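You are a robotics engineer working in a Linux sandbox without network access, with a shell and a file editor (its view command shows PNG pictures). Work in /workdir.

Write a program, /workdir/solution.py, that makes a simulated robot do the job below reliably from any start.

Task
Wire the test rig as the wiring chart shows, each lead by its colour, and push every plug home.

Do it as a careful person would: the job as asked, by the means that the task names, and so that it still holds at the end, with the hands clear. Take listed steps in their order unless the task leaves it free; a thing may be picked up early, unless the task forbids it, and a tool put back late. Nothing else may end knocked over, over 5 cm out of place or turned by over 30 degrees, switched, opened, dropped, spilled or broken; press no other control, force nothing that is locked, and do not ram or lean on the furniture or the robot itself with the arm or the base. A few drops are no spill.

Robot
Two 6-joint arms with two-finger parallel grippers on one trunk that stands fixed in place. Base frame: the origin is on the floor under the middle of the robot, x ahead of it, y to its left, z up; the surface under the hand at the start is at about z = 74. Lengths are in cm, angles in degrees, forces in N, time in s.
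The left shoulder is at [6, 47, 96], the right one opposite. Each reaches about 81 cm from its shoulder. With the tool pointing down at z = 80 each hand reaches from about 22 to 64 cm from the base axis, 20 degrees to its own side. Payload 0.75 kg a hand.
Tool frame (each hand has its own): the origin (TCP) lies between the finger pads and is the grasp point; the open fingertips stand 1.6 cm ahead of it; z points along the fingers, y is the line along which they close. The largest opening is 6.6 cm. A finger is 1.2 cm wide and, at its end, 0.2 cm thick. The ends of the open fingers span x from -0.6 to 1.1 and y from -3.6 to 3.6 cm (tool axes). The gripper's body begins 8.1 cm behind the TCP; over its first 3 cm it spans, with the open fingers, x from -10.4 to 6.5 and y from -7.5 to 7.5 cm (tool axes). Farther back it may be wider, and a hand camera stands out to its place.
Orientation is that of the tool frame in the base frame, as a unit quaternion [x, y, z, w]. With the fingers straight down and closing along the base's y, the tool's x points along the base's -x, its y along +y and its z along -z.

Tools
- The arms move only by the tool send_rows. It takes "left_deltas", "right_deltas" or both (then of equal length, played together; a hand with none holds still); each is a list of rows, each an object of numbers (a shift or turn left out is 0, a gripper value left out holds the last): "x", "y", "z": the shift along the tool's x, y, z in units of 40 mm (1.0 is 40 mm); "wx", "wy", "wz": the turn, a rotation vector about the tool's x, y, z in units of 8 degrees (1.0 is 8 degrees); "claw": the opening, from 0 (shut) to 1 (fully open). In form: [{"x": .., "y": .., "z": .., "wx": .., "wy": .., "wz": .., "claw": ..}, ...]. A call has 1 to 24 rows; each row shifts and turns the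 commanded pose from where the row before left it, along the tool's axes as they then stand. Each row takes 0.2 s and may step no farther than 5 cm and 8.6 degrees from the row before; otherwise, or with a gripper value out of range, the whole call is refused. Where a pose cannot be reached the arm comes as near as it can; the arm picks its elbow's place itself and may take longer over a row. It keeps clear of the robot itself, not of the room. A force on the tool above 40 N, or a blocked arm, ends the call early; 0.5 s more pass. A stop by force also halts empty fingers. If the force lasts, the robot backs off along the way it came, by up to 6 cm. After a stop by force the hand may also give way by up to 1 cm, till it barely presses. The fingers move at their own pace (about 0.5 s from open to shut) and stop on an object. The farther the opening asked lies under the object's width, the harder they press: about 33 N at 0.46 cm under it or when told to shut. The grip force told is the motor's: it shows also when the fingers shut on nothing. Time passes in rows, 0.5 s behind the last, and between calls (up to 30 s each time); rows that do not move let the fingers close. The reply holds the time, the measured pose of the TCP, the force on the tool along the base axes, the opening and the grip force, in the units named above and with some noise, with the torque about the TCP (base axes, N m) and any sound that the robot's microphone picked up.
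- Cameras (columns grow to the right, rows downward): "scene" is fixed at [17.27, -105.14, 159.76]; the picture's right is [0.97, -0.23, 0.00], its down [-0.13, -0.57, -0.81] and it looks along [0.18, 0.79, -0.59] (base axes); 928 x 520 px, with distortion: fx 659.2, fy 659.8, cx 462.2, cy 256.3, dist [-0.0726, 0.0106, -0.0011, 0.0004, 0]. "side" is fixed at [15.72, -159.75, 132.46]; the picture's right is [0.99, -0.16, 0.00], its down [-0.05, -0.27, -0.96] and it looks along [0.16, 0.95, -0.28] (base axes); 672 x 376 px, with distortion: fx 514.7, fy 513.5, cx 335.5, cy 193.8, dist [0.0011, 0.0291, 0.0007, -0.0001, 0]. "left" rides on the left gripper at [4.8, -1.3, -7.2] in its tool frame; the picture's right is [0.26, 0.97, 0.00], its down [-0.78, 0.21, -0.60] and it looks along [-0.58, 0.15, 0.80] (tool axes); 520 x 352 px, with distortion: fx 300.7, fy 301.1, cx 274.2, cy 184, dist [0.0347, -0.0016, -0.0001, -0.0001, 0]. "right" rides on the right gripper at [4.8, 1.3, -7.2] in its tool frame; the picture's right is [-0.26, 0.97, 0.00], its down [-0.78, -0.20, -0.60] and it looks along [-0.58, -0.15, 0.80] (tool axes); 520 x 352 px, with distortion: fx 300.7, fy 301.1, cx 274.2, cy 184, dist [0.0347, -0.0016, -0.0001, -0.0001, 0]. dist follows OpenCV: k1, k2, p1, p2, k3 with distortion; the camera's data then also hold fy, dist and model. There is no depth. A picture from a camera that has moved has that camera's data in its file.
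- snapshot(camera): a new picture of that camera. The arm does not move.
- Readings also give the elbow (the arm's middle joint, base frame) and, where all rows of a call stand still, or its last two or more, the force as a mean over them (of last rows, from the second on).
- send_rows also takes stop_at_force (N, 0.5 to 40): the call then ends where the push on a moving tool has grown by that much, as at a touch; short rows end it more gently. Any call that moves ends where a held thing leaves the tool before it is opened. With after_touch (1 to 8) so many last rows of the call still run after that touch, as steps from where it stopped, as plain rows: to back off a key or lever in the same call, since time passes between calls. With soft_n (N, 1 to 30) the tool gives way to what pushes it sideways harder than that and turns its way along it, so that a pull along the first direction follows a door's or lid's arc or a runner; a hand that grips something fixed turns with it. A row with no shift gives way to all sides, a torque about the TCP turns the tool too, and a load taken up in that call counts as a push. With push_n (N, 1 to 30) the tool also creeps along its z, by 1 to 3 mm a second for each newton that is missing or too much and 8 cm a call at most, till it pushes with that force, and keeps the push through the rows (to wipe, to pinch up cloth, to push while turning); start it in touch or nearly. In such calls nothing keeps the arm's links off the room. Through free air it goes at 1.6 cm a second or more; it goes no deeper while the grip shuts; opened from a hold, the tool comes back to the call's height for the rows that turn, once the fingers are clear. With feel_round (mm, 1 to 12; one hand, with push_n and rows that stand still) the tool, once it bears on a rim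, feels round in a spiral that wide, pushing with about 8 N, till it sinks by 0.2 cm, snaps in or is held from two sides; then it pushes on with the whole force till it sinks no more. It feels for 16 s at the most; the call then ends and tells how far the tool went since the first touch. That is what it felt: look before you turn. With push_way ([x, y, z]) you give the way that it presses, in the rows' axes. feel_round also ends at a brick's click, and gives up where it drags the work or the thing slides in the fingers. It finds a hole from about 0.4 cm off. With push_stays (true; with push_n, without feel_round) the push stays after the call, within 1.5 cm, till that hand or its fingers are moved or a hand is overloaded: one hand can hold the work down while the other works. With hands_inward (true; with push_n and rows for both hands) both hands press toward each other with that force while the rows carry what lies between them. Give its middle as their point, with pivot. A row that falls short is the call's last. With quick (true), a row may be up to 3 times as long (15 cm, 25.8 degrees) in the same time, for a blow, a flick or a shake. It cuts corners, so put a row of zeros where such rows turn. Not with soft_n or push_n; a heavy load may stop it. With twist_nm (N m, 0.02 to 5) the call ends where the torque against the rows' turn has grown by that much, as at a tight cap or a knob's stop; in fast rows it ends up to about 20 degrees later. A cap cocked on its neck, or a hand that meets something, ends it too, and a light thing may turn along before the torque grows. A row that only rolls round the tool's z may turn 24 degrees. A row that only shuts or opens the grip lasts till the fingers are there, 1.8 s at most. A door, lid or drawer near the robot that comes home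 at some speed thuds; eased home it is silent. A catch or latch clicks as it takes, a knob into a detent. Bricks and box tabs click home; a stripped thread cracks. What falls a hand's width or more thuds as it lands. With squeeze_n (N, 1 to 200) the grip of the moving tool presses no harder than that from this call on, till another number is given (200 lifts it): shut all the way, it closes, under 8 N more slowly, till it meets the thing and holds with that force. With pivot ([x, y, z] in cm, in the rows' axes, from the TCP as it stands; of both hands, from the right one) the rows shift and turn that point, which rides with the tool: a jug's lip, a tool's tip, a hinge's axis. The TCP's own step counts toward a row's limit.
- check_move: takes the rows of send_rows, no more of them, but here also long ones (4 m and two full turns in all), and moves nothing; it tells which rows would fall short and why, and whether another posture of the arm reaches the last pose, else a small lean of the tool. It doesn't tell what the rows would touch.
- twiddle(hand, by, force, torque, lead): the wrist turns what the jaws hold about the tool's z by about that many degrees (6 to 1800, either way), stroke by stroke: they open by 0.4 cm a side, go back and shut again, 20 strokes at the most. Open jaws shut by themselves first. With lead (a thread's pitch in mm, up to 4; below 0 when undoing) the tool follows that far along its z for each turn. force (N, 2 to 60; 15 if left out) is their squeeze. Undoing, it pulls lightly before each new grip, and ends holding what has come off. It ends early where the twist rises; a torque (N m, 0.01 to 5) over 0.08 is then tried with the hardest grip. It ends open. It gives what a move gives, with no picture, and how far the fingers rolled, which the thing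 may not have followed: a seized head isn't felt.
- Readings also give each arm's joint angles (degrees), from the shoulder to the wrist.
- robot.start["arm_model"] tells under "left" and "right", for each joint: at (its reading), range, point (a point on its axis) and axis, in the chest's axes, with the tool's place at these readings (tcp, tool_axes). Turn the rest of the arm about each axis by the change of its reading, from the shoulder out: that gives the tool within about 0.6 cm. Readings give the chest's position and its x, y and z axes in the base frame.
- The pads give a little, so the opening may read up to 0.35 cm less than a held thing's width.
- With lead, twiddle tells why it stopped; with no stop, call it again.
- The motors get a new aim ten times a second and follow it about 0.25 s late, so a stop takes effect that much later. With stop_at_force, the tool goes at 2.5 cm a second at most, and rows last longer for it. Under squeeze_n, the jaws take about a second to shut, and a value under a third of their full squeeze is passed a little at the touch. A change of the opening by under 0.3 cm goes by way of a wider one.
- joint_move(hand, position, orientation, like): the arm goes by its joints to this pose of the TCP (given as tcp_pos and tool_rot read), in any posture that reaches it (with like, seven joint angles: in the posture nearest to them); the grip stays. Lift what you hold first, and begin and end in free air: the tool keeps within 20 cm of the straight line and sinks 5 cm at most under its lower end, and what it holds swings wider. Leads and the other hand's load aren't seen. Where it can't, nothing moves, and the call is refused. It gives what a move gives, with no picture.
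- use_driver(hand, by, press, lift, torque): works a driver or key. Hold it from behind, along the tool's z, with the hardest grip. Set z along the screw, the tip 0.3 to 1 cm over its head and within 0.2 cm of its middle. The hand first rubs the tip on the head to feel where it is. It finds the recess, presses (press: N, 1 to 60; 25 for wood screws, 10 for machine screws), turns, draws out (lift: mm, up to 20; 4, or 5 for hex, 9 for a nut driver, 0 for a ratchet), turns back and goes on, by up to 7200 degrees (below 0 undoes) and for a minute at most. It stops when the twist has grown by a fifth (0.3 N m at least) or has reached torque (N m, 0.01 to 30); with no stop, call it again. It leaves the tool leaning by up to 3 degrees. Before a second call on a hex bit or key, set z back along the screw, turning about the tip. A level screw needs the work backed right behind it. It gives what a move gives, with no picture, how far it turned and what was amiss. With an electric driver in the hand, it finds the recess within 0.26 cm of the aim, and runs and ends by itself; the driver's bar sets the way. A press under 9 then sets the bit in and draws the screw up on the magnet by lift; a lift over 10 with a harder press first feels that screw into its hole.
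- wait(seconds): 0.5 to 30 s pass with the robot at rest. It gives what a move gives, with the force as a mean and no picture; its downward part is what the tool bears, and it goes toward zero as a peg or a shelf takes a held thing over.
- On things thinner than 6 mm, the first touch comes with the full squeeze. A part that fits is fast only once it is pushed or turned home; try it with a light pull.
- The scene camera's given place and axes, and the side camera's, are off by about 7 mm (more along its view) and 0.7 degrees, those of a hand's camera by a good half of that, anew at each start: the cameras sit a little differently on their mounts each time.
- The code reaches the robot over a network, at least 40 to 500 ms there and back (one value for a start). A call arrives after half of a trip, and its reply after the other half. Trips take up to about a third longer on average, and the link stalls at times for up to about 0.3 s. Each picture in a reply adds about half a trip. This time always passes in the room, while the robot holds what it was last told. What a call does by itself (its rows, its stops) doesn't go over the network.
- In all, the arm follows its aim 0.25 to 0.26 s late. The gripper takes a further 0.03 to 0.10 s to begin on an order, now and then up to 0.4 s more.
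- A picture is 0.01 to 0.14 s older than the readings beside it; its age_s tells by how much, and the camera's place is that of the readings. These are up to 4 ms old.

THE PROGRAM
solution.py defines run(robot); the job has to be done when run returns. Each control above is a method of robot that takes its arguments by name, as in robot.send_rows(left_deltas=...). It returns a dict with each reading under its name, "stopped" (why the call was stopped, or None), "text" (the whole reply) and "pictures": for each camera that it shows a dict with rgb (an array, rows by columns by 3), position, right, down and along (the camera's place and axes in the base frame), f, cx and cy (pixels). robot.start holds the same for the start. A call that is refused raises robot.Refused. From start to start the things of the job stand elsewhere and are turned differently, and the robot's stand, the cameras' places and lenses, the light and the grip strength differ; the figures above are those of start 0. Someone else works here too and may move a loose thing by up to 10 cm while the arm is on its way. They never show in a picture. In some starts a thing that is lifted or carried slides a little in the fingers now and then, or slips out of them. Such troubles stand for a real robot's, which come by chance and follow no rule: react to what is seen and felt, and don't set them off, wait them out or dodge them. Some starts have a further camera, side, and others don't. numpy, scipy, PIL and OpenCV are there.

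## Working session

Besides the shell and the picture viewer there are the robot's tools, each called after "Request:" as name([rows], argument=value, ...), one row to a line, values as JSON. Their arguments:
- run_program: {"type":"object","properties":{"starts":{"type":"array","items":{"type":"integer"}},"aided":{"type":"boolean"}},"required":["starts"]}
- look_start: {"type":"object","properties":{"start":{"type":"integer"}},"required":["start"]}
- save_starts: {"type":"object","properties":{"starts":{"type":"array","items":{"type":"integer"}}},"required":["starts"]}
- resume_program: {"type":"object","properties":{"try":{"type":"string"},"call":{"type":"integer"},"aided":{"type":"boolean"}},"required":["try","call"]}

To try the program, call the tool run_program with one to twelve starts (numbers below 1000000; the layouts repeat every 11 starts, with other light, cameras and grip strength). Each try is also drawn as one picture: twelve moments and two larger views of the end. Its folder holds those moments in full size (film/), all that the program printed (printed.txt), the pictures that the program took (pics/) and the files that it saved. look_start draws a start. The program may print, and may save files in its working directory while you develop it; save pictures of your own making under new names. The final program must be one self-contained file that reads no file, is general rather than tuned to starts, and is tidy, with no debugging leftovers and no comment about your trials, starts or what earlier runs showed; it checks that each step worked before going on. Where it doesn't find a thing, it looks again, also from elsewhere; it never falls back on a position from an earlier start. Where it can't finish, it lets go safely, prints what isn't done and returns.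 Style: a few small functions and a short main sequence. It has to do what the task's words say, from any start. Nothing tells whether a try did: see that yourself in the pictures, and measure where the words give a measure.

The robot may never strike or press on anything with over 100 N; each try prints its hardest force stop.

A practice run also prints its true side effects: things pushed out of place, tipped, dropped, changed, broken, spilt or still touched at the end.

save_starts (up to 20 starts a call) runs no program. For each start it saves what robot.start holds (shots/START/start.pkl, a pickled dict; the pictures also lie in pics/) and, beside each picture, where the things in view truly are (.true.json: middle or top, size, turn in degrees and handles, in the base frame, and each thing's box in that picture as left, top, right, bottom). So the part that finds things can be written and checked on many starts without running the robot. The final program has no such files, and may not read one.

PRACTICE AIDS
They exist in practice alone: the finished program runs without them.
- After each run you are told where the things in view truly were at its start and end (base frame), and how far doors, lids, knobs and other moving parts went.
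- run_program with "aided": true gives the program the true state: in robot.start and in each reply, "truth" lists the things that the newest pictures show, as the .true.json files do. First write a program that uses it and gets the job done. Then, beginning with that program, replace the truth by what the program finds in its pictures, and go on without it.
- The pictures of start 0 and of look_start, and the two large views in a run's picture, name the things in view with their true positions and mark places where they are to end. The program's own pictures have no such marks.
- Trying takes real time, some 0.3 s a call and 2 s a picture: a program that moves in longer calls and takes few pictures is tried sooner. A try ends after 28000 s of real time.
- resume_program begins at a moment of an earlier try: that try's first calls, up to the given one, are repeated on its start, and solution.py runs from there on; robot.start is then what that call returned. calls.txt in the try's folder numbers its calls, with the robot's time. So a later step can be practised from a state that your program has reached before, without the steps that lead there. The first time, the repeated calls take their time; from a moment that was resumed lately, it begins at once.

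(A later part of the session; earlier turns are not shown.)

```bash
cd /workdir && cat src/b2_plugs.py
```

```text
# ---------------------------------------------------------------- colours

def table_points(view):
    """Where each pixel's ray meets the table, roughly; rays that miss it give far points."""
    rows, columns = np.indices(view.clear.shape)
    lens = view.picture
    rays = np.dstack([(columns - lens["cx"]) / lens["f"], (rows - lens["cy"]) / lens["f"], np.ones(rows.shape)])
    rays = rays @ view.pose[:3, :3].T
    return view.pose[:3, 3] - rays * view.pose[2, 3] / np.minimum(rays[..., 2:], -1e-3)


def hue_maps(balanced):
    """How much each pixel of a white-balanced image looks like each hue (0 to 1), and how vivid it is."""
    hue = cv2.cvtColor(balanced.astype(np.float32), cv2.COLOR_RGB2HSV)[..., 0]
    vivid = np.ptp(balanced, axis=2) / (balanced.max(2) + 0.15)
    maps = {}
    for colour, centre in HUES.items():
        off = abs((hue - centre + 180) % 360 - 180)
        width = 13 if centre < 90 else 26
        maps[colour] = np.clip(vivid / 0.5, 0, 1) * np.clip((width - off) / 5 + 0.5, 0, 1)
    return maps, vivid


def colour_maps(view):
    """For each lead's colour, how much each pixel looks like it (0 to 1)."""
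    floor = table_points(view)
    rgb, grey = view.rgb, view.rgb.mean(2)
    plain = (floor[..., 0] < -0.5) & (floor[..., 0] > -32) & (view.clear > 0)
    plain &= (np.ptp(rgb, axis=2) < 0.3 * grey) & (grey > 60)
    table = np.median(rgb[plain], axis=0) if plain.sum() > 500 else np.full(3, 150.0)
    maps, vivid = hue_maps(rgb / table)
    small = cv2.resize(np.where(plain, grey, table.mean()).astype(np.uint8), None, fx=0.25, fy=0.25)
    around = cv2.resize(cv2.medianBlur(small, 25), grey.shape[::-1]).astype(np.float32)
    bright = np.clip((grey - around) / np.minimum(0.3 * around, 0.8 * (256 - around)), 0, 1)
    maps["white"] = bright * np.clip((0.25 - vivid) / 0.08, 0, 1)
    return {colour: values.astype(np.float32) for colour, values in maps.items()}


# ---------------------------------------------------------------- the chart

CHART_PITCH, CHART_RIM, CHART_GAP, CHART_BLOCK, CHART_SCALE = 2.23, 0.5, 0.2, 6.55, 4


def chart_pattern():
    """A picture of the chart's row of devices, and the column of each socket's plug symbol in it."""
    card, strips, columns = (215, 210, 200), [], []
    for *_, colour, kinds in DEVICES:
        strips.append(np.tile(card, (round(100 * CHART_GAP), 1)))
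        left = sum(map(len, strips)) / 100 + CHART_RIM
        columns += [left + CHART_PITCH * (i + 0.5) for i in range(len(kinds))]
        strips.append(np.tile(colour, (round(100 * (CHART_PITCH * len(kinds) + 2 * CHART_RIM)), 1)))
    row = np.concatenate(strips + [np.tile(card, (100, 1))]).astype(np.float32)
    pattern = np.tile(row, (round(CHART_SCALE * CHART_BLOCK) + 4, 1, 1))
    pattern[:2] = pattern[-2:] = card
    size = round(CHART_SCALE * len(row) / 100), len(pattern)
    return cv2.resize(pattern, size, interpolation=cv2.INTER_AREA), np.array(columns)


def find_chart(view):
    """The frame of the chart's row of devices: at its upper left corner, with y to the left and z up."""
    pattern, _ = chart_pattern()
    left, up = np.meshgrid(np.arange(38, -38, -1 / CHART_SCALE), np.arange(33, 13, -1 / CHART_SCALE))
    plane = np.dstack([0 * left, left, up])
    image = np.where(view.clear[..., None] > 0, view.rgb, view.rgb.mean((0, 1)))
    best = (0.45, None)
    for distance in np.arange(7, 20):
        for yaw in np.arange(-16, 17, 2):
            card = shift(distance) @ turn("z", yaw) @ turn("y", 30)
            scores = cv2.matchTemplate(sample(image, view.project(carry(card, plane))), pattern, cv2.TM_CCOEFF_NORMED)
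            if scores.max() > best[0]:
                corner = plane[np.unravel_index(scores.argmax(), scores.shape)]
                best = scores.max(), card @ shift(*corner + np.array([0, 0.5, -1.5]) / CHART_SCALE)
    return best[1]


def symbol_colours(view):
    """The colour of each socket's plug symbol on the chart, or None where this view doesn't show it."""
    chart = find_chart(view)
    if chart is None:
        return [None] * len(SOCKETS)
    columns = chart_pattern()[1]
    symbols = view.project(carry(chart, [[(0, -column, dz - CHART_BLOCK) for dz in (-0.4, 0, 0.4)] for column in columns]))
    paper = view.project(carry(chart, [(0, -column - 1.1, -CHART_BLOCK - 1.6) for column in columns]))
    if not view.sees(paper).any():
        return [None] * len(SOCKETS)
    balanced = sample(view.rgb, symbols) / np.median(sample(view.rgb, paper[view.sees(paper)]), axis=0)
    maps, vivid = hue_maps(balanced)
    maps["white"] = (vivid < 0.2) & (balanced.mean(2) > 0.7)
    scores = np.array([maps[colour].mean(1) for colour in COLOURS]).T
    return [COLOURS[row.argmax()] if row.max() > 0.5 and seen.all() else None
            for row, seen in zip(scores, view.sees(symbols))]


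# ---------------------------------------------------------------- the plugs

Plug = namedtuple("Plug", "colour kind pose quality view")


def body_corners(kind, inset=0.0):
    make = MAKES[kind]
    half = np.array([BODY, make.width, make.height]) / 2 - inset
    return half * (np.indices((2, 2, 2)).reshape(3, 8).T * 2 - 1)


def seated(socket, gap=0.0, above=0.0):
    """The pose of a plug that is home in a socket, or so far before and above that."""
    return shift(-BODY / 2 - gap, socket.y, SOCKET_Z + above)


def beside_body(points, eye, kind, margin=0.08):
    """Whether an eye sees these points beside a plug's body, all given in the plug's frame."""
    sight = points[:, None] + np.linspace(-4, 4, 41)[:, None] * unit(eye - points)[:, None]
    return ~(abs(sight) < body_corners(kind).max(0) + margin).all(2).any(1)


def plug_outline(frame, kind):
    """The silhouette of a plug's rounded body and its strain relief, for a pose in the camera's axes."""
    eye = np.linalg.inv(frame)[:3, 3]
    corners = body_corners(kind, ROUNDING)
    in_camera = carry(frame, corners)
    flat = (in_camera[:, :2] / in_camera[:, 2:]).astype(np.float32)
    hull = corners[cv2.convexHull(flat * 100, returnPoints=False)[:, 0]]
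    rows = []
    for start, end in zip(hull, np.roll(hull, -1, 0)):
        out = unit(np.cross(end - start, start - eye))
        out *= np.sign(out @ start)
        count = int(np.linalg.norm(end - start) / 0.2) + 1
        rows += [(point + ROUNDING * out, end - start, out) for point in np.linspace(start, end, count)]
    rows = np.array(rows)
    tail = np.c_[-BODY / 2 - np.linspace(0.2, 2.0, 8), np.zeros((8, 2))]
    from_tail = np.linalg.norm(np.cross(tail - eye, unit(rows[:, :1] - eye)), axis=2).min(1)
    out = unit(np.cross((1, 0, 0), eye))
    relief = np.array([((-BODY / 2 - back, 0, 0) + way * out * (0.42 - 0.15 * back), (1, 0, 0), way * out)
                       for back in np.linspace(0.45, 0.9, 3) * RELIEF for way in (1, -1)])
    rows = np.concatenate([rows[from_tail > 0.5], relief[beside_body(relief[:, 0], eye, kind)]])
    return Outline(*rows.transpose(1, 0, 2), -np.ones((len(rows), 1)), np.ones(len(rows)))


class Tint:
    """A view as it shows one lead's colour; what other leads cover counts as hidden."""

    def __init__(self, view, colour, kind):
        self.whole, self.view, self.colour, self.kind = view, copy(view), colour, kind
        others = np.max([values for other, values in view.maps.items() if other not in (colour, "white")], axis=0)
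        self.likeness = view.maps[colour]
        self.view.clear = view.clear * (others < 0.7)
        self.edges = 100 * (np.log(view.rgb.mean(2) + 20) * 2 if colour == "white" else self.likeness)

    def share(self, pixels):
        """How much of the colour these pixels show, along their last axis; hidden ones count as doubtful."""
        seen = self.view.sees(pixels)
        return ((sample(self.likeness, pixels) * seen).sum(-1) + 0.25) / (seen.sum(-1) + 0.5)

    def fit(self, guess, covariance, reach):
        """Refines a plug's pose in the camera's axes."""
        return fit_outline(self.view, self.edges, guess, lambda frame: plug_outline(frame, self.kind), covariance,
                           (reach, reach * 0.6, 3, 2))

    def filled(self, frame):
        """How well the colour fills the body of a plug, given in the camera's axes."""
        return self.share(self.view.pixels(frame, plug_probes(self.kind)[0]))

    def trailing(self, frame):
        """How well the colour goes on behind a plug, given in the camera's axes."""
        tail = np.array([(-BODY / 2 - back, side, 0) for back in np.linspace(0.3, 1.9, 9) for side in (-0.1, 0.1)])
        return self.share(self.view.pixels(frame, tail[beside_body(tail, np.linalg.inv(frame)[:3, 3], self.kind)]))


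def plug_probes(kind):
    """Points on a plug's body, on its tail and around it."""
    make = MAKES[kind]
    side, top = make.width / 2, make.height / 2
    body = [(x, y, top - 0.1) for x in np.linspace(-1.15, 1.15, 6) for y in np.linspace(-1, 1, 3) * (side - 0.22)]
    tail = [(-BODY / 2 - back, 0, 0) for back in (0.5, 0.8, 1.1, 1.5)]
    around = [(x, y, 0) for x in np.linspace(-1.4, 1.4, 4) for y in (-side - 0.7, side + 0.7)]
    around += [(x, y, top) for x in (1.8, 2.3) for y in (-0.4, 0.4)]
    return np.array(body), np.array(tail), np.array(around)


def guess_plug(tint, spot):
    """The lying pose near a spot that best explains a colour, and how well it does."""
    offsets = np.linspace(-1.2, 1.2, 9)
    yaw, x, y = (grid.ravel() for grid in np.meshgrid(np.arange(0, 360, 10), offsets + spot[0], offsets + spot[1]))
    turns = Rotation.from_euler("z", yaw[:, None], degrees=True).as_matrix()
    places = np.c_[x, y, np.full(len(x), MAKES[tint.kind].height / 2)]
    pixels = [tint.view.project(probes @ turns.transpose(0, 2, 1) + places[:, None]) for probes in plug_probes(tint.kind)]
    body, tail, around = map(tint.share, pixels)
    score = body + 0.3 * tail - 0.8 * around + 0.3 * (tint.view.sees(pixels[0]).mean(1) - 1)
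    return pose(turns[score.argmax()], places[score.argmax()]), score.max()


def thick_spots(tint):
    """Places on the table where a colour is wider than a cable."""
    view, cell = tint.view, 0.125
    eye = view.pose[:3, 3]
    radius = min(1.8 * eye[2], 40)
    x, y = np.meshgrid(np.arange(eye[0] - radius / 2, min(eye[0] + radius, 0), cell),
                       np.arange(eye[1] - radius, eye[1] + radius, cell))
    grid = np.dstack([x, y, np.full(x.shape, 0.65)])
    shown = sample(tint.likeness * view.clear, view.project(grid), cv2.BORDER_CONSTANT) > 0.5
    shown &= np.hypot(x - eye[0], y - eye[1]) < radius
    mask = cv2.morphologyEx(shown.astype(np.uint8), cv2.MORPH_CLOSE, np.ones((3, 3), np.uint8))
    depth = cv2.distanceTransform(np.pad(mask, 1), cv2.DIST_L2, 5)[1:-1, 1:-1] * cell
    depth, spots = cv2.GaussianBlur(depth, (0, 0), 1.0), []
    while depth.max() > 0.38 and len(spots) < 8:
        spots.append(grid[np.unravel_index(depth.argmax(), depth.shape)])
        depth[np.hypot(x - spots[-1][0], y - spots[-1][1]) < 1.4] = 0
    return spots


def lying_plug(tint, guess):
    """Fits a plug that lies about here, and turns it round if its cable leaves by the other end."""
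    view = tint.view
    reach = max(4, 130 / np.linalg.norm(guess[:3, 3] - view.pose[:3, 3]))
    fit = tint.fit(np.linalg.solve(view.pose, guess), spread((3, 2, 10), (0.5, 0.5, 0.06)), reach)
    ends = fit.pose, fit.pose @ turn("z", 180)
    trailing = [tint.trailing(end) for end in ends]
    if trailing[1] > trailing[0]:
        fit = tint.fit(ends[1], spread((3, 2, 5), (0.3, 0.3, 0.06)), 4)
    shown = view.sees(view.pixels(fit.pose, plug_outline(fit.pose, tint.kind).points)).mean()
    quality = fit.share * tint.filled(fit.pose) * min(shown / 0.8, 1) * min(0.5 + np.ptp(trailing), 1)
    return Plug(tint.colour, tint.kind, view.pose @ fit.pose, quality, tint.whole)


def distance(first, second):
    return np.linalg.norm(first[:3, 3] - second[:3, 3])


def find_plugs(view, colour, kind, least):
    """The plugs of one colour that lie on the table in this view, the clearest first."""
    if view.pose[0, 3] > -1:
        return []
    tint, guesses, plugs = Tint(view, colour, kind), [], []
    for guess, score in sorted((guess_plug(tint, spot) for spot in thick_spots(tint)), key=lambda each: -each[1]):
        if score > 0.5 and guess[0, 3] < -0.6 and all(distance(guess, other) > 0.8 for other in guesses):
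            guesses.append(guess)
    for plug in sorted((lying_plug(tint, guess) for guess in guesses), key=lambda each: -each.quality):
        if plug.quality > least and all(distance(plug.pose, other.pose) > 1.3 for other in plugs):
            plugs.append(plug)
    return plugs


def held_plug(view, plug, expected):
    """The pose in the camera's axes of a plug between the fingers, which may have slid or tipped there."""
    tint = Tint(view, plug.colour, plug.kind)
    best = (0.35, expected)
    for along, up, pitch in [(0, 0, 0), (0.5, 0, 0), (-0.5, 0, 0), (0, -0.4, 0), (0, 0, 15), (0, 0, -15)]:
        guess = expected @ shift(along, 0, up) @ turn("y", pitch)
        fit = tint.fit(guess, spread((1, 4, 1), (0.25, 0.04, 0.15)), 9)
        filled = 1 if plug.colour == "white" else tint.filled(fit.pose)
        quality = fit.share * filled * (0.9 if along or up or pitch else 1)
        if quality > best[0]:
            best = quality, fit.pose
    note("held", best[0])
    return best[1]


def seated_plug(view, socket, colour):
    """The pose of a plug of this colour that sticks in a socket, or None."""
    tint = Tint(view, colour, socket.kind)
    fits = [tint.fit(np.linalg.solve(view.pose, seated(socket, gap)), spread(1.5, (0.4, 0.08, 0.03)), 6)
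            for gap in (0, 0.6)]
    fit = max(fits, key=lambda each: each.agreeing)
    note("seat", socket.name, fit.agreeing, fit.share, tint.filled(fit.pose), step_between(seated(socket), view.pose @ fit.pose)[3:])
    return view.pose @ fit.pose if fit.agreeing > 8 and tint.filled(fit.pose) > 0.6 else None
```

```bash
cd /workdir && cat src/c_arm.py
```

```text
# ---------------------------------------------------------------- the arms

JOINTS = [0, 1, 3, 4, 5, 6]
# How far a joint's command leads it when it moves, and how far each N cm of load bends it.
FRICTION_PLAY = np.radians([0.17, 0.8, 0.5, 0.1, 0.15, 0.1])
SOFTNESS = np.radians(0.01) / np.array([1.4, 5.0, 4.0, 1.5, 3.0, 1.0])
# What a hand has to learn: its joints' offsets, its camera's mount and where the rig stands.
CALIBRATION_SPREAD = np.r_[np.radians([1.2, 0.8, 0.6, 4.0, 1.8, 2.5]), np.radians([0.35] * 3), [0.35] * 3,
                           np.radians([0.15, 0.15, 2.0]), 4.0, 4.0, 0.25]
VIEW_SLACK = spread(0.08, 0.03)
FULL_OPENING, TRAVEL_HEIGHT = 6.6, 9.0


class Mishap(Exception):
    """A step didn't work out."""


class Arm:
    """One arm, moved in the rig's frame and corrected by what its camera sees."""

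    def __init__(self, robot, side):
        self.robot, self.side = robot, side
        self.sign = 1 if side == "left" else -1
        model = robot.start["arm_model"][side]
        chest = pose(np.array(robot.start["chest axes"]).T, robot.start["chest position"])
        self.pivots = carry(chest, model["point"])[JOINTS]
        self.axes = unit(np.array(model["axis"])[JOINTS]) @ chest[:3, :3].T
        self.rest = np.radians(model["at"])[JOINTS]
        self.limits = np.radians(model["range"])[JOINTS]
        self.rest_pose = chest @ pose(Rotation.from_matrix(np.array(model["tool_axes"]).T).as_matrix(), model["tcp"])
        self.read(robot.start)
        self.lead, self.strain, self.told = np.zeros(6), np.zeros(6), None
        camera = View(robot.start["pictures"][side], self.joints, self.opening).reported
        self.mount = np.linalg.solve(self.reported, camera)
        self.forget()

    def forget(self):
        self.calibration = np.zeros(18)
        self.covariance = np.diag(CALIBRATION_SPREAD ** 2)
        self.rig_guess = shift(54, 4, TABLE_Z)

    def read(self, reply):
        side = self.side
        self.reply = reply
        self.reported = pose(Rotation.from_quat(reply[side + "_tool_rot"]).as_matrix(), reply[side + "_tcp_pos"])
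        self.joints = np.radians(reply[side + "_joint angles"])[JOINTS]
        self.opening = reply[side + "_gripper_width"]
        self.force = np.array(reply[side + "_force"])

    # Kinematics

    def chain(self, joints):
        """The tool's pose in the base frame, and how each joint turns and shifts it along its own axes."""
        frame, pivots, axes = np.eye(4), [], []
        for pivot, axis, angle in zip(self.pivots, self.axes, joints - self.rest):
            pivots.append(carry(frame, pivot))
            axes.append(frame[:3, :3] @ axis)
            rotation = cv2.Rodrigues(axis * angle)[0]
            frame = frame @ pose(rotation, pivot - rotation @ pivot)
        tool, axes = frame @ self.rest_pose, np.array(axes)
        return tool, np.c_[axes @ tool[:3, :3], np.cross(axes, tool[:3, 3] - pivots) @ tool[:3, :3]].T

    def correction(self, joints, calibration):
        """Takes a pose as reported at these joint readings to the true one in the rig's frame."""
        rig = self.rig_guess @ nudge(calibration[12:])
        return np.linalg.solve(rig, self.chain(joints + calibration[:6])[0]) @ np.linalg.inv(self.chain(joints)[0])

    @property
    def tool(self):
        return self.correction(self.joints, self.calibration) @ self.reported

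    @property
    def shoulder(self):
        return carry(np.linalg.inv(self.rig_guess @ nudge(self.calibration[12:])), self.pivots[1])

    def tool_in_camera(self, calibration=None):
        calibration = self.calibration if calibration is None else calibration
        return np.linalg.inv(self.mount @ nudge(calibration[6:12]))

    def camera(self, view, calibration):
        return self.correction(view.joints, calibration) @ view.reported @ nudge(calibration[6:12])

    def solve(self, target):
        """The joint readings for a true tool pose, elbow up; one that is too far off is drawn nearer."""
        goal = self.rig_guess @ nudge(self.calibration[12:]) @ target
        wrist = carry(goal, np.linalg.solve(self.rest_pose, np.r_[self.pivots[4], 1])[:3])
        shoulder, elbow, rest_wrist = self.pivots[[1, 2, 4]]
        upper, fore = np.linalg.norm(elbow - shoulder), np.linalg.norm(rest_wrist - elbow)

        def posture(point):
            dx, dy, dz = point - shoulder
            length = np.sqrt(dx * dx + dy * dy + dz * dz)
            lift = np.arccos(np.clip((upper ** 2 + length ** 2 - fore ** 2) / (2 * upper * length), -1, 1))
            bend = np.arccos(np.clip((upper ** 2 + fore ** 2 - length ** 2) / (2 * upper * fore), -1, 1))
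            return np.array([-self.sign * np.arctan2(dy, dx), -np.arcsin(dz / length) - lift, bend * -1])

        excess = unit(wrist - shoulder) * max(np.linalg.norm(wrist - shoulder) - (upper + fore - 0.8), 0)
        goal, wrist = shift(*-excess) @ goal, wrist - excess
        joints = np.r_[self.rest[:3] + posture(wrist) - posture(rest_wrist), 0, 0, 0]
        basis = self.rest_pose[:3, :3]
        straight = self.chain(joints)[0][:3, :3]
        roll, pitch = self.chain(joints)[1][:3, 3], self.chain(joints)[1][:3, 4]
        frame = np.c_[pitch, np.cross(roll, pitch), roll]
        angles = Rotation.from_matrix(frame.T @ straight.T @ goal[:3, :3] @ frame).as_euler("ZXZ")
        joints[3:] = angles * (1, 1, np.sign(self.chain(joints)[1][:3, 5] @ roll))
        for _ in range(3):
            tool, slope = self.chain(joints)
            joints += np.linalg.solve(slope.T @ slope + 1e-4 * np.eye(6), slope.T @ step_between(tool, goal))
        return joints - self.calibration[:6]

    def margin(self, target):
        """How far a pose stays from the joints' ends, a stretched elbow and a straight wrist, in degrees."""
        joints = self.solve(target)
        room = np.minimum(joints - self.limits[:, 0], self.limits[:, 1] - joints).min()
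        return min(np.degrees(room), np.degrees(joints[2]) - 25, np.degrees(joints[4]) - 10)

    # Motion

    def send(self, rows):
        for first in range(0, len(rows), 24):
            try:
                self.read(self.robot.send_rows(**{self.side + "_deltas": rows[first:first + 24]}))
            except self.robot.Refused as refusal:
                raise Mishap(refusal) from refusal
            if self.reply["stopped"]:
                self.lead, self.strain = np.zeros(6), np.zeros(6)
                raise Mishap(self.reply["stopped"])

    def move(self, *targets, pace=3.0, claw=None, push=0.0):
        """Goes straight through true tool poses, taking up each joint's friction as it reverses.

        On the last leg the joints are wound up so as to push squarely towards the rig, by so many N.
        A tool that is pushing goes on from where it was told to be.
        """
        start, joints = self.told if self.strain.any() else (self.tool, self.solve(self.tool))
        aims, strain = [joints + self.lead + self.strain], self.strain
        for target in targets:
            line = straight_line(start, target, pace)
            for count, point in enumerate(line, 1):
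                change = self.solve(point) - joints
                change[(change * self.lead <= 0) & (abs(change) < np.radians(0.12))] = 0
                lead = np.where(change != 0, np.sign(change) * FRICTION_PLAY, self.lead)
                if len(aims) == 1 and abs(lead - self.lead).max() > np.radians(0.3):
                    aims.append(joints + lead + strain)
                joints, self.lead = joints + change, lead
                if target is targets[-1]:
                    load = self.chain(joints + self.calibration[:6])[1][3:].T @ (push * target[0, :3])
                    self.strain = strain * (1 - count / len(line)) + SOFTNESS * load * count / len(line)
                aims.append(joints + lead + self.strain)
            start = target
        self.told = start, joints
        commands = [self.chain(aim)[0] for aim in aims]
        rows = [row for pair in zip(commands, commands[1:]) for row in rows_for(step_between(*pair))]
        if claw is not None:
            rows[0]["claw"] = claw / FULL_OPENING
        self.send(rows)

    def travel(self, target, **options):
        """Goes to a pose by way of free air, above the plugs and back from the rig."""
        ends = self.tool, target
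        raised = [shift(min(-6.5 - end[0, 3], 0), 0, max(TRAVEL_HEIGHT - end[2, 3], 0)) @ end for end in ends]
        self.move(*(raised if distance(*ends) > 4 else []), target, pace=4, **options)

    def grip(self, opening):
        self.send([{"claw": float(np.clip(opening / FULL_OPENING, 0, 1))}])

    def heard(self, sound):
        return sound in self.reply["text"].partition("heard")[2]

    # Looking

    def picture(self):
        view = View(self.robot.snapshot(camera=self.side)["pictures"][self.side], self.joints, self.opening)
        view.pose = self.camera(view, self.calibration)
        return view

    def learn(self, predict, measured, information):
        """Updates the calibration from a measured pose that predict() derives from it."""
        start = estimate = self.calibration
        for _ in range(3):
            slope = derivative(lambda trial: step_between(measured, predict(trial)), estimate)
            error = step_between(measured, predict(estimate)) + slope @ (start - estimate)
            doubt = slope @ self.covariance @ slope.T + np.linalg.inv(information + 1e-4 * np.eye(6))
            gain = self.covariance @ slope.T @ np.linalg.inv(doubt)
            estimate = start - gain @ error
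        self.calibration, self.covariance = estimate, self.covariance - gain @ slope @ self.covariance

    def learn_mount(self, views):
        """Finds how the camera sits from the outline of the open fingers."""
        view = View(views[0].picture, views[0].joints, views[0].opening)
        backdrop = np.percentile([other.rgb.mean(2) for other in views], 75, axis=0)
        image = (100 * np.log(backdrop + 60)).astype(np.float32)
        outline = finger_outline(view.opening)
        fit = fit_outline(view, image, self.tool_in_camera(), lambda _: outline, spread(0.35, 0.5),
                          (30, 24, 16, 10, 6, 3, 3))
        if fit.share > 0.6:
            self.learn(self.tool_in_camera, fit.pose, fit.information)
        return fit.share > 0.6

    def register(self, view):
        """Matches the rig's sockets in a view, learns from it and places the view; tells whether it did."""
        def predict(calibration):
            return np.linalg.inv(self.camera(view, calibration))

        guess = predict(self.calibration)
        view.pose = np.linalg.inv(guess)
        slope = derivative(lambda trial: step_between(guess, predict(trial)), self.calibration)
        lever = derivative(lambda step: step_between(guess, nudge(step) @ guess), np.zeros(6))
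        slack = lever @ VIEW_SLACK @ lever.T
        covariance = slope @ self.covariance @ slope.T + slack
        seen = RIG.points[view.sees(view.project(RIG.points))]
        if len(seen) < 30:
            return False
        wander = derivative(lambda step: view.pixels(guess @ nudge(step), seen), np.zeros(6))
        doubt = np.sqrt(np.median(np.einsum("nij,jk,nik->n", wander, covariance, wander)))
        guesses = [guess] if doubt < 3 else rig_guesses(view, guess, covariance, int(min(3 * doubt, 200)))
        fits = [fit_outline(view, view.rgb, start, lambda _: RIG, covariance, (7, 4, 3, 2)) for start in guesses]
        fit = max(fits, key=lambda each: each.agreeing)
        note("reg", round(doubt, 1), fit.agreeing, round(fit.share, 2), np.round(view.pose[:3, 3] - np.linalg.inv(fit.pose)[:3, 3], 2), quiet=fit.share > 0.6)
        if fit.agreeing < 30 or fit.share < 0.5:
            return False
        self.learn(predict, fit.pose, np.linalg.inv(np.linalg.inv(fit.information + 1e-4 * np.eye(6)) + slack))
        view.pose = self.camera(view, self.calibration)
        return True

    def past_fingers(self, view):
        return view.without(self.tool_in_camera(), finger_solids(view.opening))


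def rows_for(step):
    """Rows of send_rows for one step of the commanded pose."""
    count = int(max(np.linalg.norm(step[3:]) / 4.6, np.degrees(np.linalg.norm(step[:3])) / 8.2)) + 1
    part = step / count
    values = np.r_[np.degrees(part[:3]) / 8, part[3:] / 4]
    return [dict(zip(("wx", "wy", "wz", "x", "y", "z"), map(float, values))) for _ in range(count)]
```

```bash
cd /workdir && cat src/d_job.py
```

```text
# ---------------------------------------------------------------- what is known

class Job:
    """The wiring, the sockets that are done, and where the loose plugs were last seen."""

    def __init__(self, robot):
        self.arms = [Arm(robot, "left"), Arm(robot, "right")]
        self.wiring, self.done, self.plugs, self.views = {}, set(), [], []
        self.setbacks, self.parked, self.last_seen, self.least_quality = Counter(), set(), {}, 0.42

    def open_sockets(self, colour=None):
        return [socket for socket, wanted in self.wiring.items() if socket not in self.done and colour in (None, wanted)]

    def loose(self, colour):
        return [plug for plug in self.plugs if plug.colour == colour]

    def unseen(self):
        """The open sockets of leads that have a plug unaccounted for."""
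        return [socket for socket in self.open_sockets()
                if len(self.loose(self.wiring[socket])) < len(self.open_sockets(self.wiring[socket]))]

    def forget(self, plug):
        self.last_seen[plug.colour] = plug.pose
        self.plugs = [other for other in self.plugs if other is not plug]

    def park(self, arm):
        if arm not in self.parked:
            arm.travel(tool_pose((-24, 38 * arm.sign, 22)))
            self.parked.add(arm)

    def go(self, arm, target, **options):
        """Takes one arm somewhere, with the other out of its way."""
        for other in self.arms:
            if other is not arm:
                self.park(other)
        self.parked.discard(arm)
        arm.travel(target, **options)

    def look(self, arm):
        """Takes a picture, refines the arm's calibration and notes where the loose plugs are."""
        picture = arm.picture()
        picture.maps = colour_maps(arm.past_fingers(picture))
        seats = [carry(seated(socket), plug_hull(socket.kind)) for socket in self.done]
        view = arm.past_fingers(picture).without(np.linalg.inv(picture.pose), seats)
        arm.register(view)
        picture.pose = view.pose
        if arm.opening > FULL_OPENING - 0.5:
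            self.views = [view] + self.views[:19]
            for colour, kind in {self.wiring[socket]: socket.kind for socket in self.open_sockets()}.items():
                self.remember(view, colour, find_plugs(view, colour, kind, self.least_quality))
        return picture

    def remember(self, view, colour, found):
        kept = [old for old in self.loose(colour) if all(distance(old.pose, new.pose) > 2.2 for new in found)
                and not shows_well(view, carry(old.pose, plug_hull(old.kind))).all()]
        self.last_seen.update((colour, old.pose) for old in self.loose(colour)
                              if all(distance(old.pose, other.pose) > 2.2 for other in found + kept))
        ranked = sorted(found + kept, key=lambda plug: -plug.quality - 0.25 * (plug.view is view))
        self.plugs = [plug for plug in self.plugs if plug.colour != colour] + ranked[:len(self.open_sockets(colour))]

    def clutter(self, points):
        """How likely each point is taken by a lead, from the newest views that show it."""
        taken = np.full(points.shape[:-1], 0.3)
        for view in reversed(self.views):
            taken = np.where(shows_well(view, points), any_lead(view, points), taken)
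        return taken


def plug_hull(kind):
    return np.r_[body_corners(kind), [(-BODY / 2 - RELIEF, y, z) for y in (-0.3, 0.3) for z in (-0.3, 0.3)]]


def shows_well(view, points):
    sight = view.pose[:3, 3] - points
    return view.sees(view.project(points)) & (np.hypot(sight[..., 0], sight[..., 1]) < 1.1 * sight[..., 2])


def any_lead(view, points):
    pixels = view.project(points)
    return np.max([sample(values, pixels) for values in view.maps.values()], axis=0) > 0.6


# ---------------------------------------------------------------- getting to know the place

def calibrate(job, arm):
    """Lets a hand learn its errors from its own fingers and from the rig's sockets."""
    for lean in (0, 8, -8):
        arm.forget()
        pictures = []
        for x, y, z, yaw, tilt in ((-16, 15, 12, -10, 20), (-13, 21, 9, -10, 28), (-16, 28, 12, 10, 12), (-13, 34, 9, 10, 16)):
            job.go(arm, tool_pose((x, y * arm.sign, z), yaw, tilt + lean), claw=FULL_OPENING)
            pictures.append(arm.picture())
        mounted = arm.learn_mount(pictures)
        if sum(arm.register(arm.past_fingers(picture)) for picture in pictures) >= 3 and mounted:
            return
    raise Mishap(f"the {arm.side} hand's camera doesn't make out the rig")


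def read_chart(job):
    """Reads the colour for each socket from the chart, from more places until it makes sense."""
    votes = {socket: Counter() for socket in SOCKETS}
    for arm in reversed(job.arms):
        for yaw in (-15, 0, -30):
            job.go(arm, tool_pose((-16, 6 * arm.sign, 24), yaw * arm.sign, 66))
            for socket, colour in zip(SOCKETS, symbol_colours(arm.past_fingers(arm.picture()))):
                votes[socket].update([colour] if colour else [])
            wiring = {socket: max(tally, key=tally.get) for socket, tally in votes.items() if tally}
            pairs = Counter((colour, socket.kind) for socket, colour in wiring.items())
            note("chart", list(wiring.values()))
            if len(wiring) == len(SOCKETS) and set(pairs.values()) == {2} and len(pairs) == len(set(wiring.values())):
                return wiring
    raise Mishap("the wiring chart can't be read")


def survey(job, limit, turned=0):
    """Looks over the table, where missing plugs are likeliest first, until all loose plugs are known."""
    posts = [(arm, x, y * arm.sign) for arm in job.arms for x in (-13, -22) for y in (8, 24, 40)]
    for _ in range(limit):
        likely = [job.last_seen.get(job.wiring[socket], seated(socket, 5)) for socket in job.unseen()]
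        if not likely or not posts:
            break
        post = min(posts, key=lambda each: min(distance(shift(each[1] + 4, each[2]), place) for place in likely)
                   + 12 * (each[0] in job.parked))
        posts.remove(post)
        arm, x, y = post
        job.go(arm, tool_pose((x, y, 16), turned - 10 * arm.sign, 4), claw=FULL_OPENING)
        job.look(arm)
    note("survey", " ".join("%s(%.0f,%.0f,%d q%.1f)" % (p.colour[:2], *p.pose[:2, 3], heading(p.pose), p.quality) for p in job.plugs), "missing", len(job.unseen()))


# ---------------------------------------------------------------- planning

# A grip's place along the plug, the tool's lean, and whether the hand faces the plug's nose.
Grip = namedtuple("Grip", "along tilt facing")
Plan = namedtuple("Plan", "cost plug socket arm grip direct")
TILTS = (16, 12, 21, 26, 31, 35, 39, 42)
HOVER, SPARE = 4.5, 1.1
HAND = np.array([(x, y, -8.1) for x, half in ((-10.4, 2.5), (-2.5, 7.5), (2.5, 7.5), (6.5, 3.5)) for y in (-half, 0, half)])


def grasp_pose(plug_pose, grip, above=0.0):
    """The tool's pose with the fingertips just over the table, on both sides of a lying plug."""
    sine, cosine = np.sin(np.radians(grip.tilt)), np.cos(np.radians(grip.tilt))
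    x, y, _ = carry(plug_pose, (grip.along, 0, 0))
    stance = shift(x, y, above) @ turn("z", heading(plug_pose) + 180 * grip.facing)
    return stance @ tool_pose((0.3 * cosine - 1.45 * sine, 0, TIP_Z * cosine + TIP_BACK * sine + 0.22), 0, grip.tilt)


def look_pose(plug_pose, grip):
    """A pose over a plug that has it well in the picture."""
    stance = grasp_pose(plug_pose, grip, HOVER)
    back = unit(stance[:3, 0] * (1, 1, 0)) * (0.8 + HOVER * np.tan(np.radians(grip.tilt)))
    return shift(*back) @ stance


def usual_hold(kind, grip):
    """A plug's pose in the tool's frame after an exact grasp."""
    lying = shift(z=MAKES[kind].height / 2)
    return np.linalg.solve(grasp_pose(lying, grip), lying)


def fits(job, arm, tool, opening):
    """Whether the arm reaches a pose, with its hand clear of the devices and of the plugs in them."""
    points = carry(tool, np.concatenate([HAND, *finger_solids(opening)]))
    x, y, z = points.T
    for (_, middle, width, height, _, _) in DEVICES:
        if ((x > -0.15) & (abs(y - middle) < width / 2 + 1) & (z < height + 1.4)).any():
            return False
    for socket in job.done:
        if ((x > -BODY - RELIEF - 0.3) & (abs(y - socket.y) < 1.3) & (abs(z - SOCKET_Z) < 1.3)).any():
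            return False
    return abs(heading(tool @ turn("y", 180))) < 150 and arm.margin(tool) > 3


def can_grasp(job, arm, plug_pose, kind, grip):
    return (fits(job, arm, grasp_pose(plug_pose, grip), MAKES[kind].width + SPARE)
            and fits(job, arm, grasp_pose(plug_pose, grip, HOVER), MAKES[kind].width + SPARE))


def can_insert(job, arm, socket, hold):
    return fits(job, arm, seated(socket, -0.2) @ np.linalg.inv(hold), MAKES[socket.kind].width)


def crowding(plug, along):
    """The share of the fingertips' landing places that other leads take up."""
    side = MAKES[plug.kind].width / 2
    points = np.array([(along + x, way * (side + y), z) for x in np.linspace(-0.7, 0.7, 5) for way in (1, -1)
                       for y in (0.2, 0.45, 0.7, 0.9) for z in (-0.4, 0.3)])
    points = points[beside_body(points, np.linalg.solve(plug.pose, plug.view.pose)[:3, 3], plug.kind, 0.14)]
    return any_lead(plug.view, carry(plug.pose, points)).mean()


def direct_grip(job, plug_pose, socket, along):
    """An arm and a grip that can take a plug from this pose right into the socket, or None."""
    arms = sorted(job.arms, key=lambda arm: -arm.sign * (plug_pose[1, 3] + socket.y))
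    for tilt in TILTS:
        grip = Grip(along, tilt, False)
        for arm in arms:
            if (arm.sign * socket.y > -13 and can_insert(job, arm, socket, usual_hold(socket.kind, grip))
                    and can_grasp(job, arm, plug_pose, socket.kind, grip)):
                return arm, grip
    return None


def any_grip(job, plug, along):
    """An arm and a grip that can at least pick a plug up, to lay it down better, or None."""
    for facing in (False, True):
        for tilt in (26, 16, 8, 34):
            for arm in sorted(job.arms, key=lambda arm: -arm.sign * plug.pose[1, 3]):
                if can_grasp(job, arm, plug.pose, plug.kind, Grip(along, tilt, facing)):
                    return arm, Grip(along, tilt, facing)
    return None


def socket_for(job, plug):
    """The plug's socket; the two ends of a lead keep their order from left to right."""
    sockets = job.open_sockets(plug.colour)
    ends = [other.pose[1, 3] for other in job.loose(plug.colour)]
    if len(ends) < 2:
        return min(sockets, key=lambda socket: abs(socket.y - plug.pose[1, 3]))
    return sockets[0] if plug.pose[1, 3] >= max(ends) else sockets[-1]


def nuisance(job, plug, socket):
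    """How much plugging this in now would get in the way of the plugs that still lie about."""
    y, cost = plug.pose[1, 3], 0.0
    for other in job.plugs:
        if other is not plug:
            x, side = other.pose[:2, 3]
            cost += np.interp(abs(side - socket.y), (2, 4.5), (1, 0)) * np.interp(x, (-12, -5), (0.3, 2.5))
            cost += 1.5 * (other.colour == plug.colour and min(y, socket.y) < side < max(y, socket.y))
    return cost + 0.02 * abs(socket.y - y) - 0.05 * plug.pose[0, 3]


def plan_for(job, plug):
    """The best way to get on with a plug, or None."""
    socket = socket_for(job, plug)
    cost = nuisance(job, plug, socket) + 1.5 * job.setbacks[plug.colour] - (len(job.open_sockets(plug.colour)) == 1)
    places = sorted((12 * crowding(plug, along) + extra, along) for along, extra in ((-0.4, 0), (-0.8, 0.3), (0.1, 0.4)))
    for direct in (True, False):
        for extra, along in places:
            way = direct_grip(job, plug.pose, socket, along) if direct else any_grip(job, plug, along)
            if way:
                return Plan(cost + extra + (not direct), plug, socket, *way, direct)
    return None


def best_plan(job):
    plans = [plan for plan in (plan_for(job, plug) for plug in job.plugs) if plan]
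    return min(plans, key=lambda plan: plan.cost + 0.4 * (plan.arm in job.parked), default=None)


def free_place(job, plan, grip):
    """A clear place to lay a held plug down, from which it can be taken to its socket."""
    plug, arm = plan.plug, plan.arm
    yaws = [np.copysign(75, heading(plug.pose))] if grip.facing else (0, -25, 25)
    places = np.array([shift(x, y, 0.6) @ turn("z", yaw) for x in range(-21, -7, 2) for y in range(-44, 48, 2) for yaw in yaws])
    around = np.array([(x, y, -0.3) for x in np.arange(-3.5, 3.1, 0.4) for y in np.arange(-2.4, 2.5, 0.4)])
    taken = job.clutter(np.array([carry(place, around) for place in places])).mean(1)
    costs = 25 * taken + [0.05 * distance(place, plug.pose) + 0.005 * abs(heading(place)) for place in places]
    anchors = [seated(socket) for socket in job.done if job.wiring[socket] == plug.colour]
    for place in places[np.argsort(costs)]:
        if (all(distance(place, anchor) < 30 for anchor in anchors) and can_grasp(job, arm, place, plug.kind, grip)
                and all(direct_grip(job, shift(1.5, side) @ place, plan.socket, -0.4) for side in (-2.5, 2.5))):
            return place
    return plug.pose


# ---------------------------------------------------------------- handling the plugs

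def close_look(job, plan):
    """Hovers over the plug and plans afresh from there; gives None if another plug had better go first."""
    for _ in range(3):
        job.go(plan.arm, look_pose(plan.plug.pose, plan.grip), claw=FULL_OPENING)
        job.look(plan.arm)
        job.forget(plan.plug)
        seen = [plug for plug in job.loose(plan.plug.colour) if plug.view is job.views[0]]
        plug = min(seen, key=lambda each: distance(each.pose, plan.plug.pose), default=None)
        fresh = plug and plan_for(job, plug)
        note("close", plug and (np.round(plug.pose[:3, 3], 2), round(heading(plug.pose)), round(plug.quality, 2)), fresh and (round(fresh.cost, 2), fresh.grip, fresh.direct, crowding(plug, fresh.grip.along)))
        if not fresh or (fresh.cost > plan.cost + 1 and fresh.cost > best_plan(job).cost + 1):
            return None
        step = step_between(plan.arm.tool, look_pose(plug.pose, fresh.grip))
        if fresh.arm is plan.arm and np.linalg.norm(step[3:]) < 3 and np.linalg.norm(step[:3]) < 0.45:
            return fresh
        plan = fresh
    return None


def pick(job, plan):
    """Grips a plug; gives its pose in the tool's frame."""
    arm, plug, width = plan.arm, plan.plug, MAKES[plan.plug.kind].width
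    job.forget(plug)
    arm.move(grasp_pose(plug.pose, plan.grip, HOVER - 0.5), grasp_pose(plug.pose, plan.grip, 2.4), pace=1.5, claw=width + SPARE)
    for above in (1.0, 0.0):
        arm.move(grasp_pose(plug.pose, plan.grip, above), pace=0.8)
    goal = grasp_pose(plug.pose, plan.grip)
    note("down", arm.tool[:3, 3] - goal[:3, 3], arm.force)
    if arm.tool[2, 3] - goal[2, 3] > 0.45:
        raise Mishap("a finger came down on something")
    hold = usual_hold(plug.kind, plan.grip)
    hold[[0, 2], 3] = np.linalg.solve(arm.tool, plug.pose)[[0, 2], 3]
    arm.grip(0)
    note("grip", arm.opening, width)
    if arm.opening < 0.25:
        raise Mishap("the fingers shut on nothing")
    return hold


def check_hold(job, arm, plug, hold):
    """Looks how the plug sits between the fingers now; gives None if it doesn't sit well."""
    camera = arm.tool_in_camera()
    view = job.look(arm).without(camera, finger_solids(arm.opening, [-arm.sign])[:1], 2)
    found = held_plug(view, plug, camera @ hold)
    change = step_between(camera @ hold, found)
    note("hold", np.degrees(change[:3]), change[3:], arm.opening)
    return np.linalg.solve(camera, found) if -0.25 < arm.opening - MAKES[plug.kind].width < 0.1 else None


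def insert(arm, socket, hold, aside, above):
    """Leads a held plug's nose into a socket and pushes until it snaps home; tells whether it did.

    It comes in from above and from the side away from the shoulder, so that no joint has to reverse.
    """
    nose, outward = MAKES[socket.kind].nose, np.sign(socket.y - arm.shoulder[1])

    def at(depth, out=0.0, up=0.0):
        return shift(y=aside + out * outward) @ seated(socket, nose - depth, above + up) @ np.linalg.inv(hold)

    for depth, out, up in ((-1.7, 0.55, 0.6), (-1.1, 0.3, 0.4), (-0.6, 0.12, 0.25), (-0.25, 0, 0.15)):
        arm.move(at(depth, out, up), pace=1.2)
    log = [arm.tool[:3, 3] - at(-0.25, 0, 0.15)[:3, 3]]
    arm.move(at(0, 0, 0.12), at(0.25), pace=0.15, push=3)
    for force in (6, 8, 10, 13, 17, 21):
        depth = (arm.tool @ hold)[0, 3] + BODY / 2 + nose
        log += [force, (arm.tool @ hold @ shift(BODY / 2 + nose))[:3, 3] - (0, socket.y, SOCKET_Z)]
        if force > 6 and depth < 0.025 * force:
            break
        arm.move(at(min(depth + 0.45, nose)), pace=0.2, push=force)
        if arm.heard("snap"):
            arm.move(at(nose))
            note("IN", (aside, above), *log)
            return True
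    note("MISS", (aside, above), *log)
    arm.move(at(-2.4), pace=0.8)
    return False


def plug_in(job, plan, hold):
    """Brings a held plug to its socket and tries around the hole until it goes in; tells whether it did."""
    arm, socket = plan.arm, plan.socket
    for tries in (((0, 0), (0, 0.15)), ((0.2, 0), (-0.2, 0)), ((0, -0.2), (0, 0.35))):
        arm.travel(seated(socket, MAKES[socket.kind].nose + 3.0, 2.5) @ np.linalg.inv(hold))
        hold = check_hold(job, arm, plan.plug, hold)
        if hold is None or not can_insert(job, arm, socket, hold):
            return False
        if any(insert(arm, socket, hold, *offset) for offset in tries):
            return True
    return False


def let_go(arm):
    """Opens the fingers just enough and takes them up and away."""
    arm.grip(arm.opening + 1.4)
    arm.move(shift(-0.5, 0, 2.5) @ arm.tool, pace=1.5)
    arm.move(shift(-2.5, 0, 2.5) @ arm.tool, pace=1.5, claw=FULL_OPENING)


def lay_down(job, plan):
    place = free_place(job, plan, plan.grip)
    note("lay", place[:2, 3], heading(place))
    plan.arm.travel(grasp_pose(place, plan.grip, 3))
    plan.arm.move(grasp_pose(place, plan.grip, 0.25), pace=1.5)
    job.last_seen[plan.plug.colour] = place
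    let_go(plan.arm)


def carry_out(job, plan):
    """Takes a plug to its socket, or else lays it down where the next try is easier."""
    hold = pick(job, plan)
    if plan.direct and plug_in(job, plan, hold):
        job.done.add(plan.socket)
        let_go(plan.arm)
        seated_plug(plan.arm.past_fingers(job.look(plan.arm)), plan.socket, plan.plug.colour)
    else:
        job.setbacks[plan.plug.colour] += 0.5 if plan.direct else 0.1
        lay_down(job, plan)
        job.look(plan.arm)


def recover(arm):
    """Puts down whatever the hand holds and gets it clear."""
    for step in (put_down, let_go):
        try:
            step(arm)
        except Mishap:
            pass


def put_down(arm):
    tool = arm.tool
    if 0.25 < arm.opening < 2.4 and tool[2, 3] > 3 and arm.reply[arm.side + "_grip_force"] > 10:
        back = shift(min(-9 - tool[0, 3], 0)) @ tool
        arm.move(back, shift(z=2.6 - tool[2, 3]) @ back, pace=1.5)


def attempt(job, plan):
    """Gets on with one plug; after a mishap the hands are emptied and clear."""
    try:
        fresh = close_look(job, plan)
        if fresh:
            carry_out(job, fresh)
        else:
            job.setbacks[plan.plug.colour] += 0.2
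    except Mishap as mishap:
        print(f"Trouble with the {plan.plug.colour} lead: {mishap}")
        note("MISHAP", mishap)
        job.setbacks[plan.plug.colour] += 0.7
        for arm in job.arms:
            if arm not in job.parked:
                recover(arm)
                job.look(arm)


def wire_up(job):
    """Works through the plugs, looking for those that go missing, ever less choosily."""
    searches, missing = [(0, 0.42), (0, 0.42), (20, 0.35), (-20, 0.28), (10, 0.2)], 0
    for step in range(32):
        if not job.open_sockets():
            return
        if job.plugs and len(job.unseen()) > missing:
            survey(job, 2)
        plan = best_plan(job)
        while not plan and searches:
            turned, job.least_quality = searches.pop(0)
            job.plugs = []
            survey(job, 12, turned)
            plan = best_plan(job)
        if not plan:
            return
        missing = len(job.unseen())
        note("PLAN", step, plan.plug.colour, plan.socket.name, plan.arm.side, plan.grip, plan.direct, round(plan.cost, 2), np.round(plan.plug.pose[:2, 3], 1), round(heading(plan.plug.pose)), "t", plan.arm.reply["time_s"], time.process_time())
        attempt(job, plan)


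def run(robot):
    job = Job(robot)
    try:
        for arm in job.arms:
            calibrate(job, arm)
        job.wiring = read_chart(job)
        wire_up(job)
    except Mishap as mishap:
        print("Stopped:", mishap)
    for arm in job.arms:
        job.park(arm)
    for socket in SOCKETS:
        if socket not in job.done:
            print("Not wired:", socket.name)
```

```bash
cd /workdir; cat devnote.py devrec.py build.py mc.py rl.py; ls runs/015_start0 runs/015_start0/film | head -40
```

```text
import time

NOTES=[]
def note(*a,quiet=False):
    def f(x):
        if isinstance(x,(float,np.floating)): return '%.2f'%x
        if isinstance(x,tuple): return '('+' '.join(map(f,x))+')'
        return str(x)
    if not quiet:
        n=len(REC.log)-1 if 'REC' in globals() else 0
        with open('notes.txt','a') as o: print(n,*map(f,a),file=o)
def extra(r):
    t=' | '.join(l for l in r['text'].split('\n') if not l.startswith(('time_s','left','right','chest','stopped')))
    return t.replace('the left tool went since the first touch','went').replace('the right tool went since the first touch','went')+' | '+str(r['stopped']).split('): ')[-1].split(';')[0]

# ---- dev recorder
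import pickle as _pickle, traceback as _tb
np.set_printoptions(precision=2, suppress=True, linewidth=200)
def _strip(r):
    r = dict(r)
    if r.get("pictures"):
        r["pictures"] = {k: {a: b for a, b in p.items() if a != "rgb"} for k, p in r["pictures"].items()}
    return r
class _Rec:
    def __init__(s, robot):
        s._r = robot; s.start = robot.start; s.Refused = robot.Refused; s.log = [("start", {}, _strip(robot.start))]
    def __getattr__(s, name):
        f = getattr(s._r, name)
        def call(**kw):
            try: r = f(**kw)
            except s.Refused as e:
                s.log.append((name, kw, {"refused": str(e)})); raise
            s.log.append((name, kw, _strip(r))); return r
        return call
_run = run
import builtins as _b
def run(robot):
    global REC
    REC = rec = _Rec(robot)
    try: _run(rec)
    except Exception: print(_tb.format_exc())
    finally: _pickle.dump(rec.log, open("log.pkl", "wb"))
import sys
mods=['src/a_head.py','src/b_view.py','src/b2_plugs.py','src/c_arm.py']+sys.argv[1:]
open('solution.py','w').write(''.join(open(m).read() for m in mods))
import sys,cv2
from rl import *
run=sys.argv[1]; log=rload(run,False); ims=[]
sc=1.0
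idx=[]
for a in sys.argv[2:]:
    if a.startswith('s'): sc=float(a[1:])
    elif '-' in a: lo,hi=map(int,a.split('-')); idx+=[i for i in range(lo,min(hi+1,len(log))) if log[i][2].get('pictures')]
    else: idx.append(int(a))
for i in idx:
    while not log[i][2].get('pictures'): i-=1
    for k,p in log[i][2]['pictures'].items():
        im=cv2.imread(p['file'])
        if k in('left','right'): im=im[::-1,::-1].copy()
        cv2.putText(im,f'{i} {k}',(5,18),0,.6,(0,255,255),2); ims.append(im)
mont(ims,'v/a.png',min(len(ims),int(1600/sc/ims[0].shape[1])),sc)
import pickle, cv2, numpy as np, glob, os
from mont import mont
np.set_printoptions(precision=2, suppress=True, linewidth=200)
def rload(run,pics=True):
    log=pickle.load(open(f'runs/{run}/log.pkl','rb')); files={}
    for f in sorted(glob.glob(f'runs/{run}/pics/*.png'),key=lambda f:int(os.path.basename(f).split('_')[0])): files.setdefault(f.split('_')[-1][:-4],[]).append(f)
    for i,(name,kw,r) in enumerate(log):
        for k,p in (r.get('pictures') or {}).items():
            p['file']=files[k].pop(0)
            if pics: p['rgb']=cv2.imread(p['file'])[...,::-1].copy()
    return log
class Fake: pass
def src(*extra): return ''.join(open(f).read() for f in ['src/a_head.py','src/b_view.py','src/b2_plugs.py','src/c_arm.py',*extra])
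runs/015_start0:
calls.txt
film
film.png
log.pkl
notes.txt
pics
printed.txt
solution.py

runs/015_start0/film:
00_0s.png
01_25s.png
02_56s.png
03_78s.png
04_102s.png
05_128s.png
06_171s.png
07_213s.png
08_264s.png
09_328s.png
10_428s.png
11_527s.png
```

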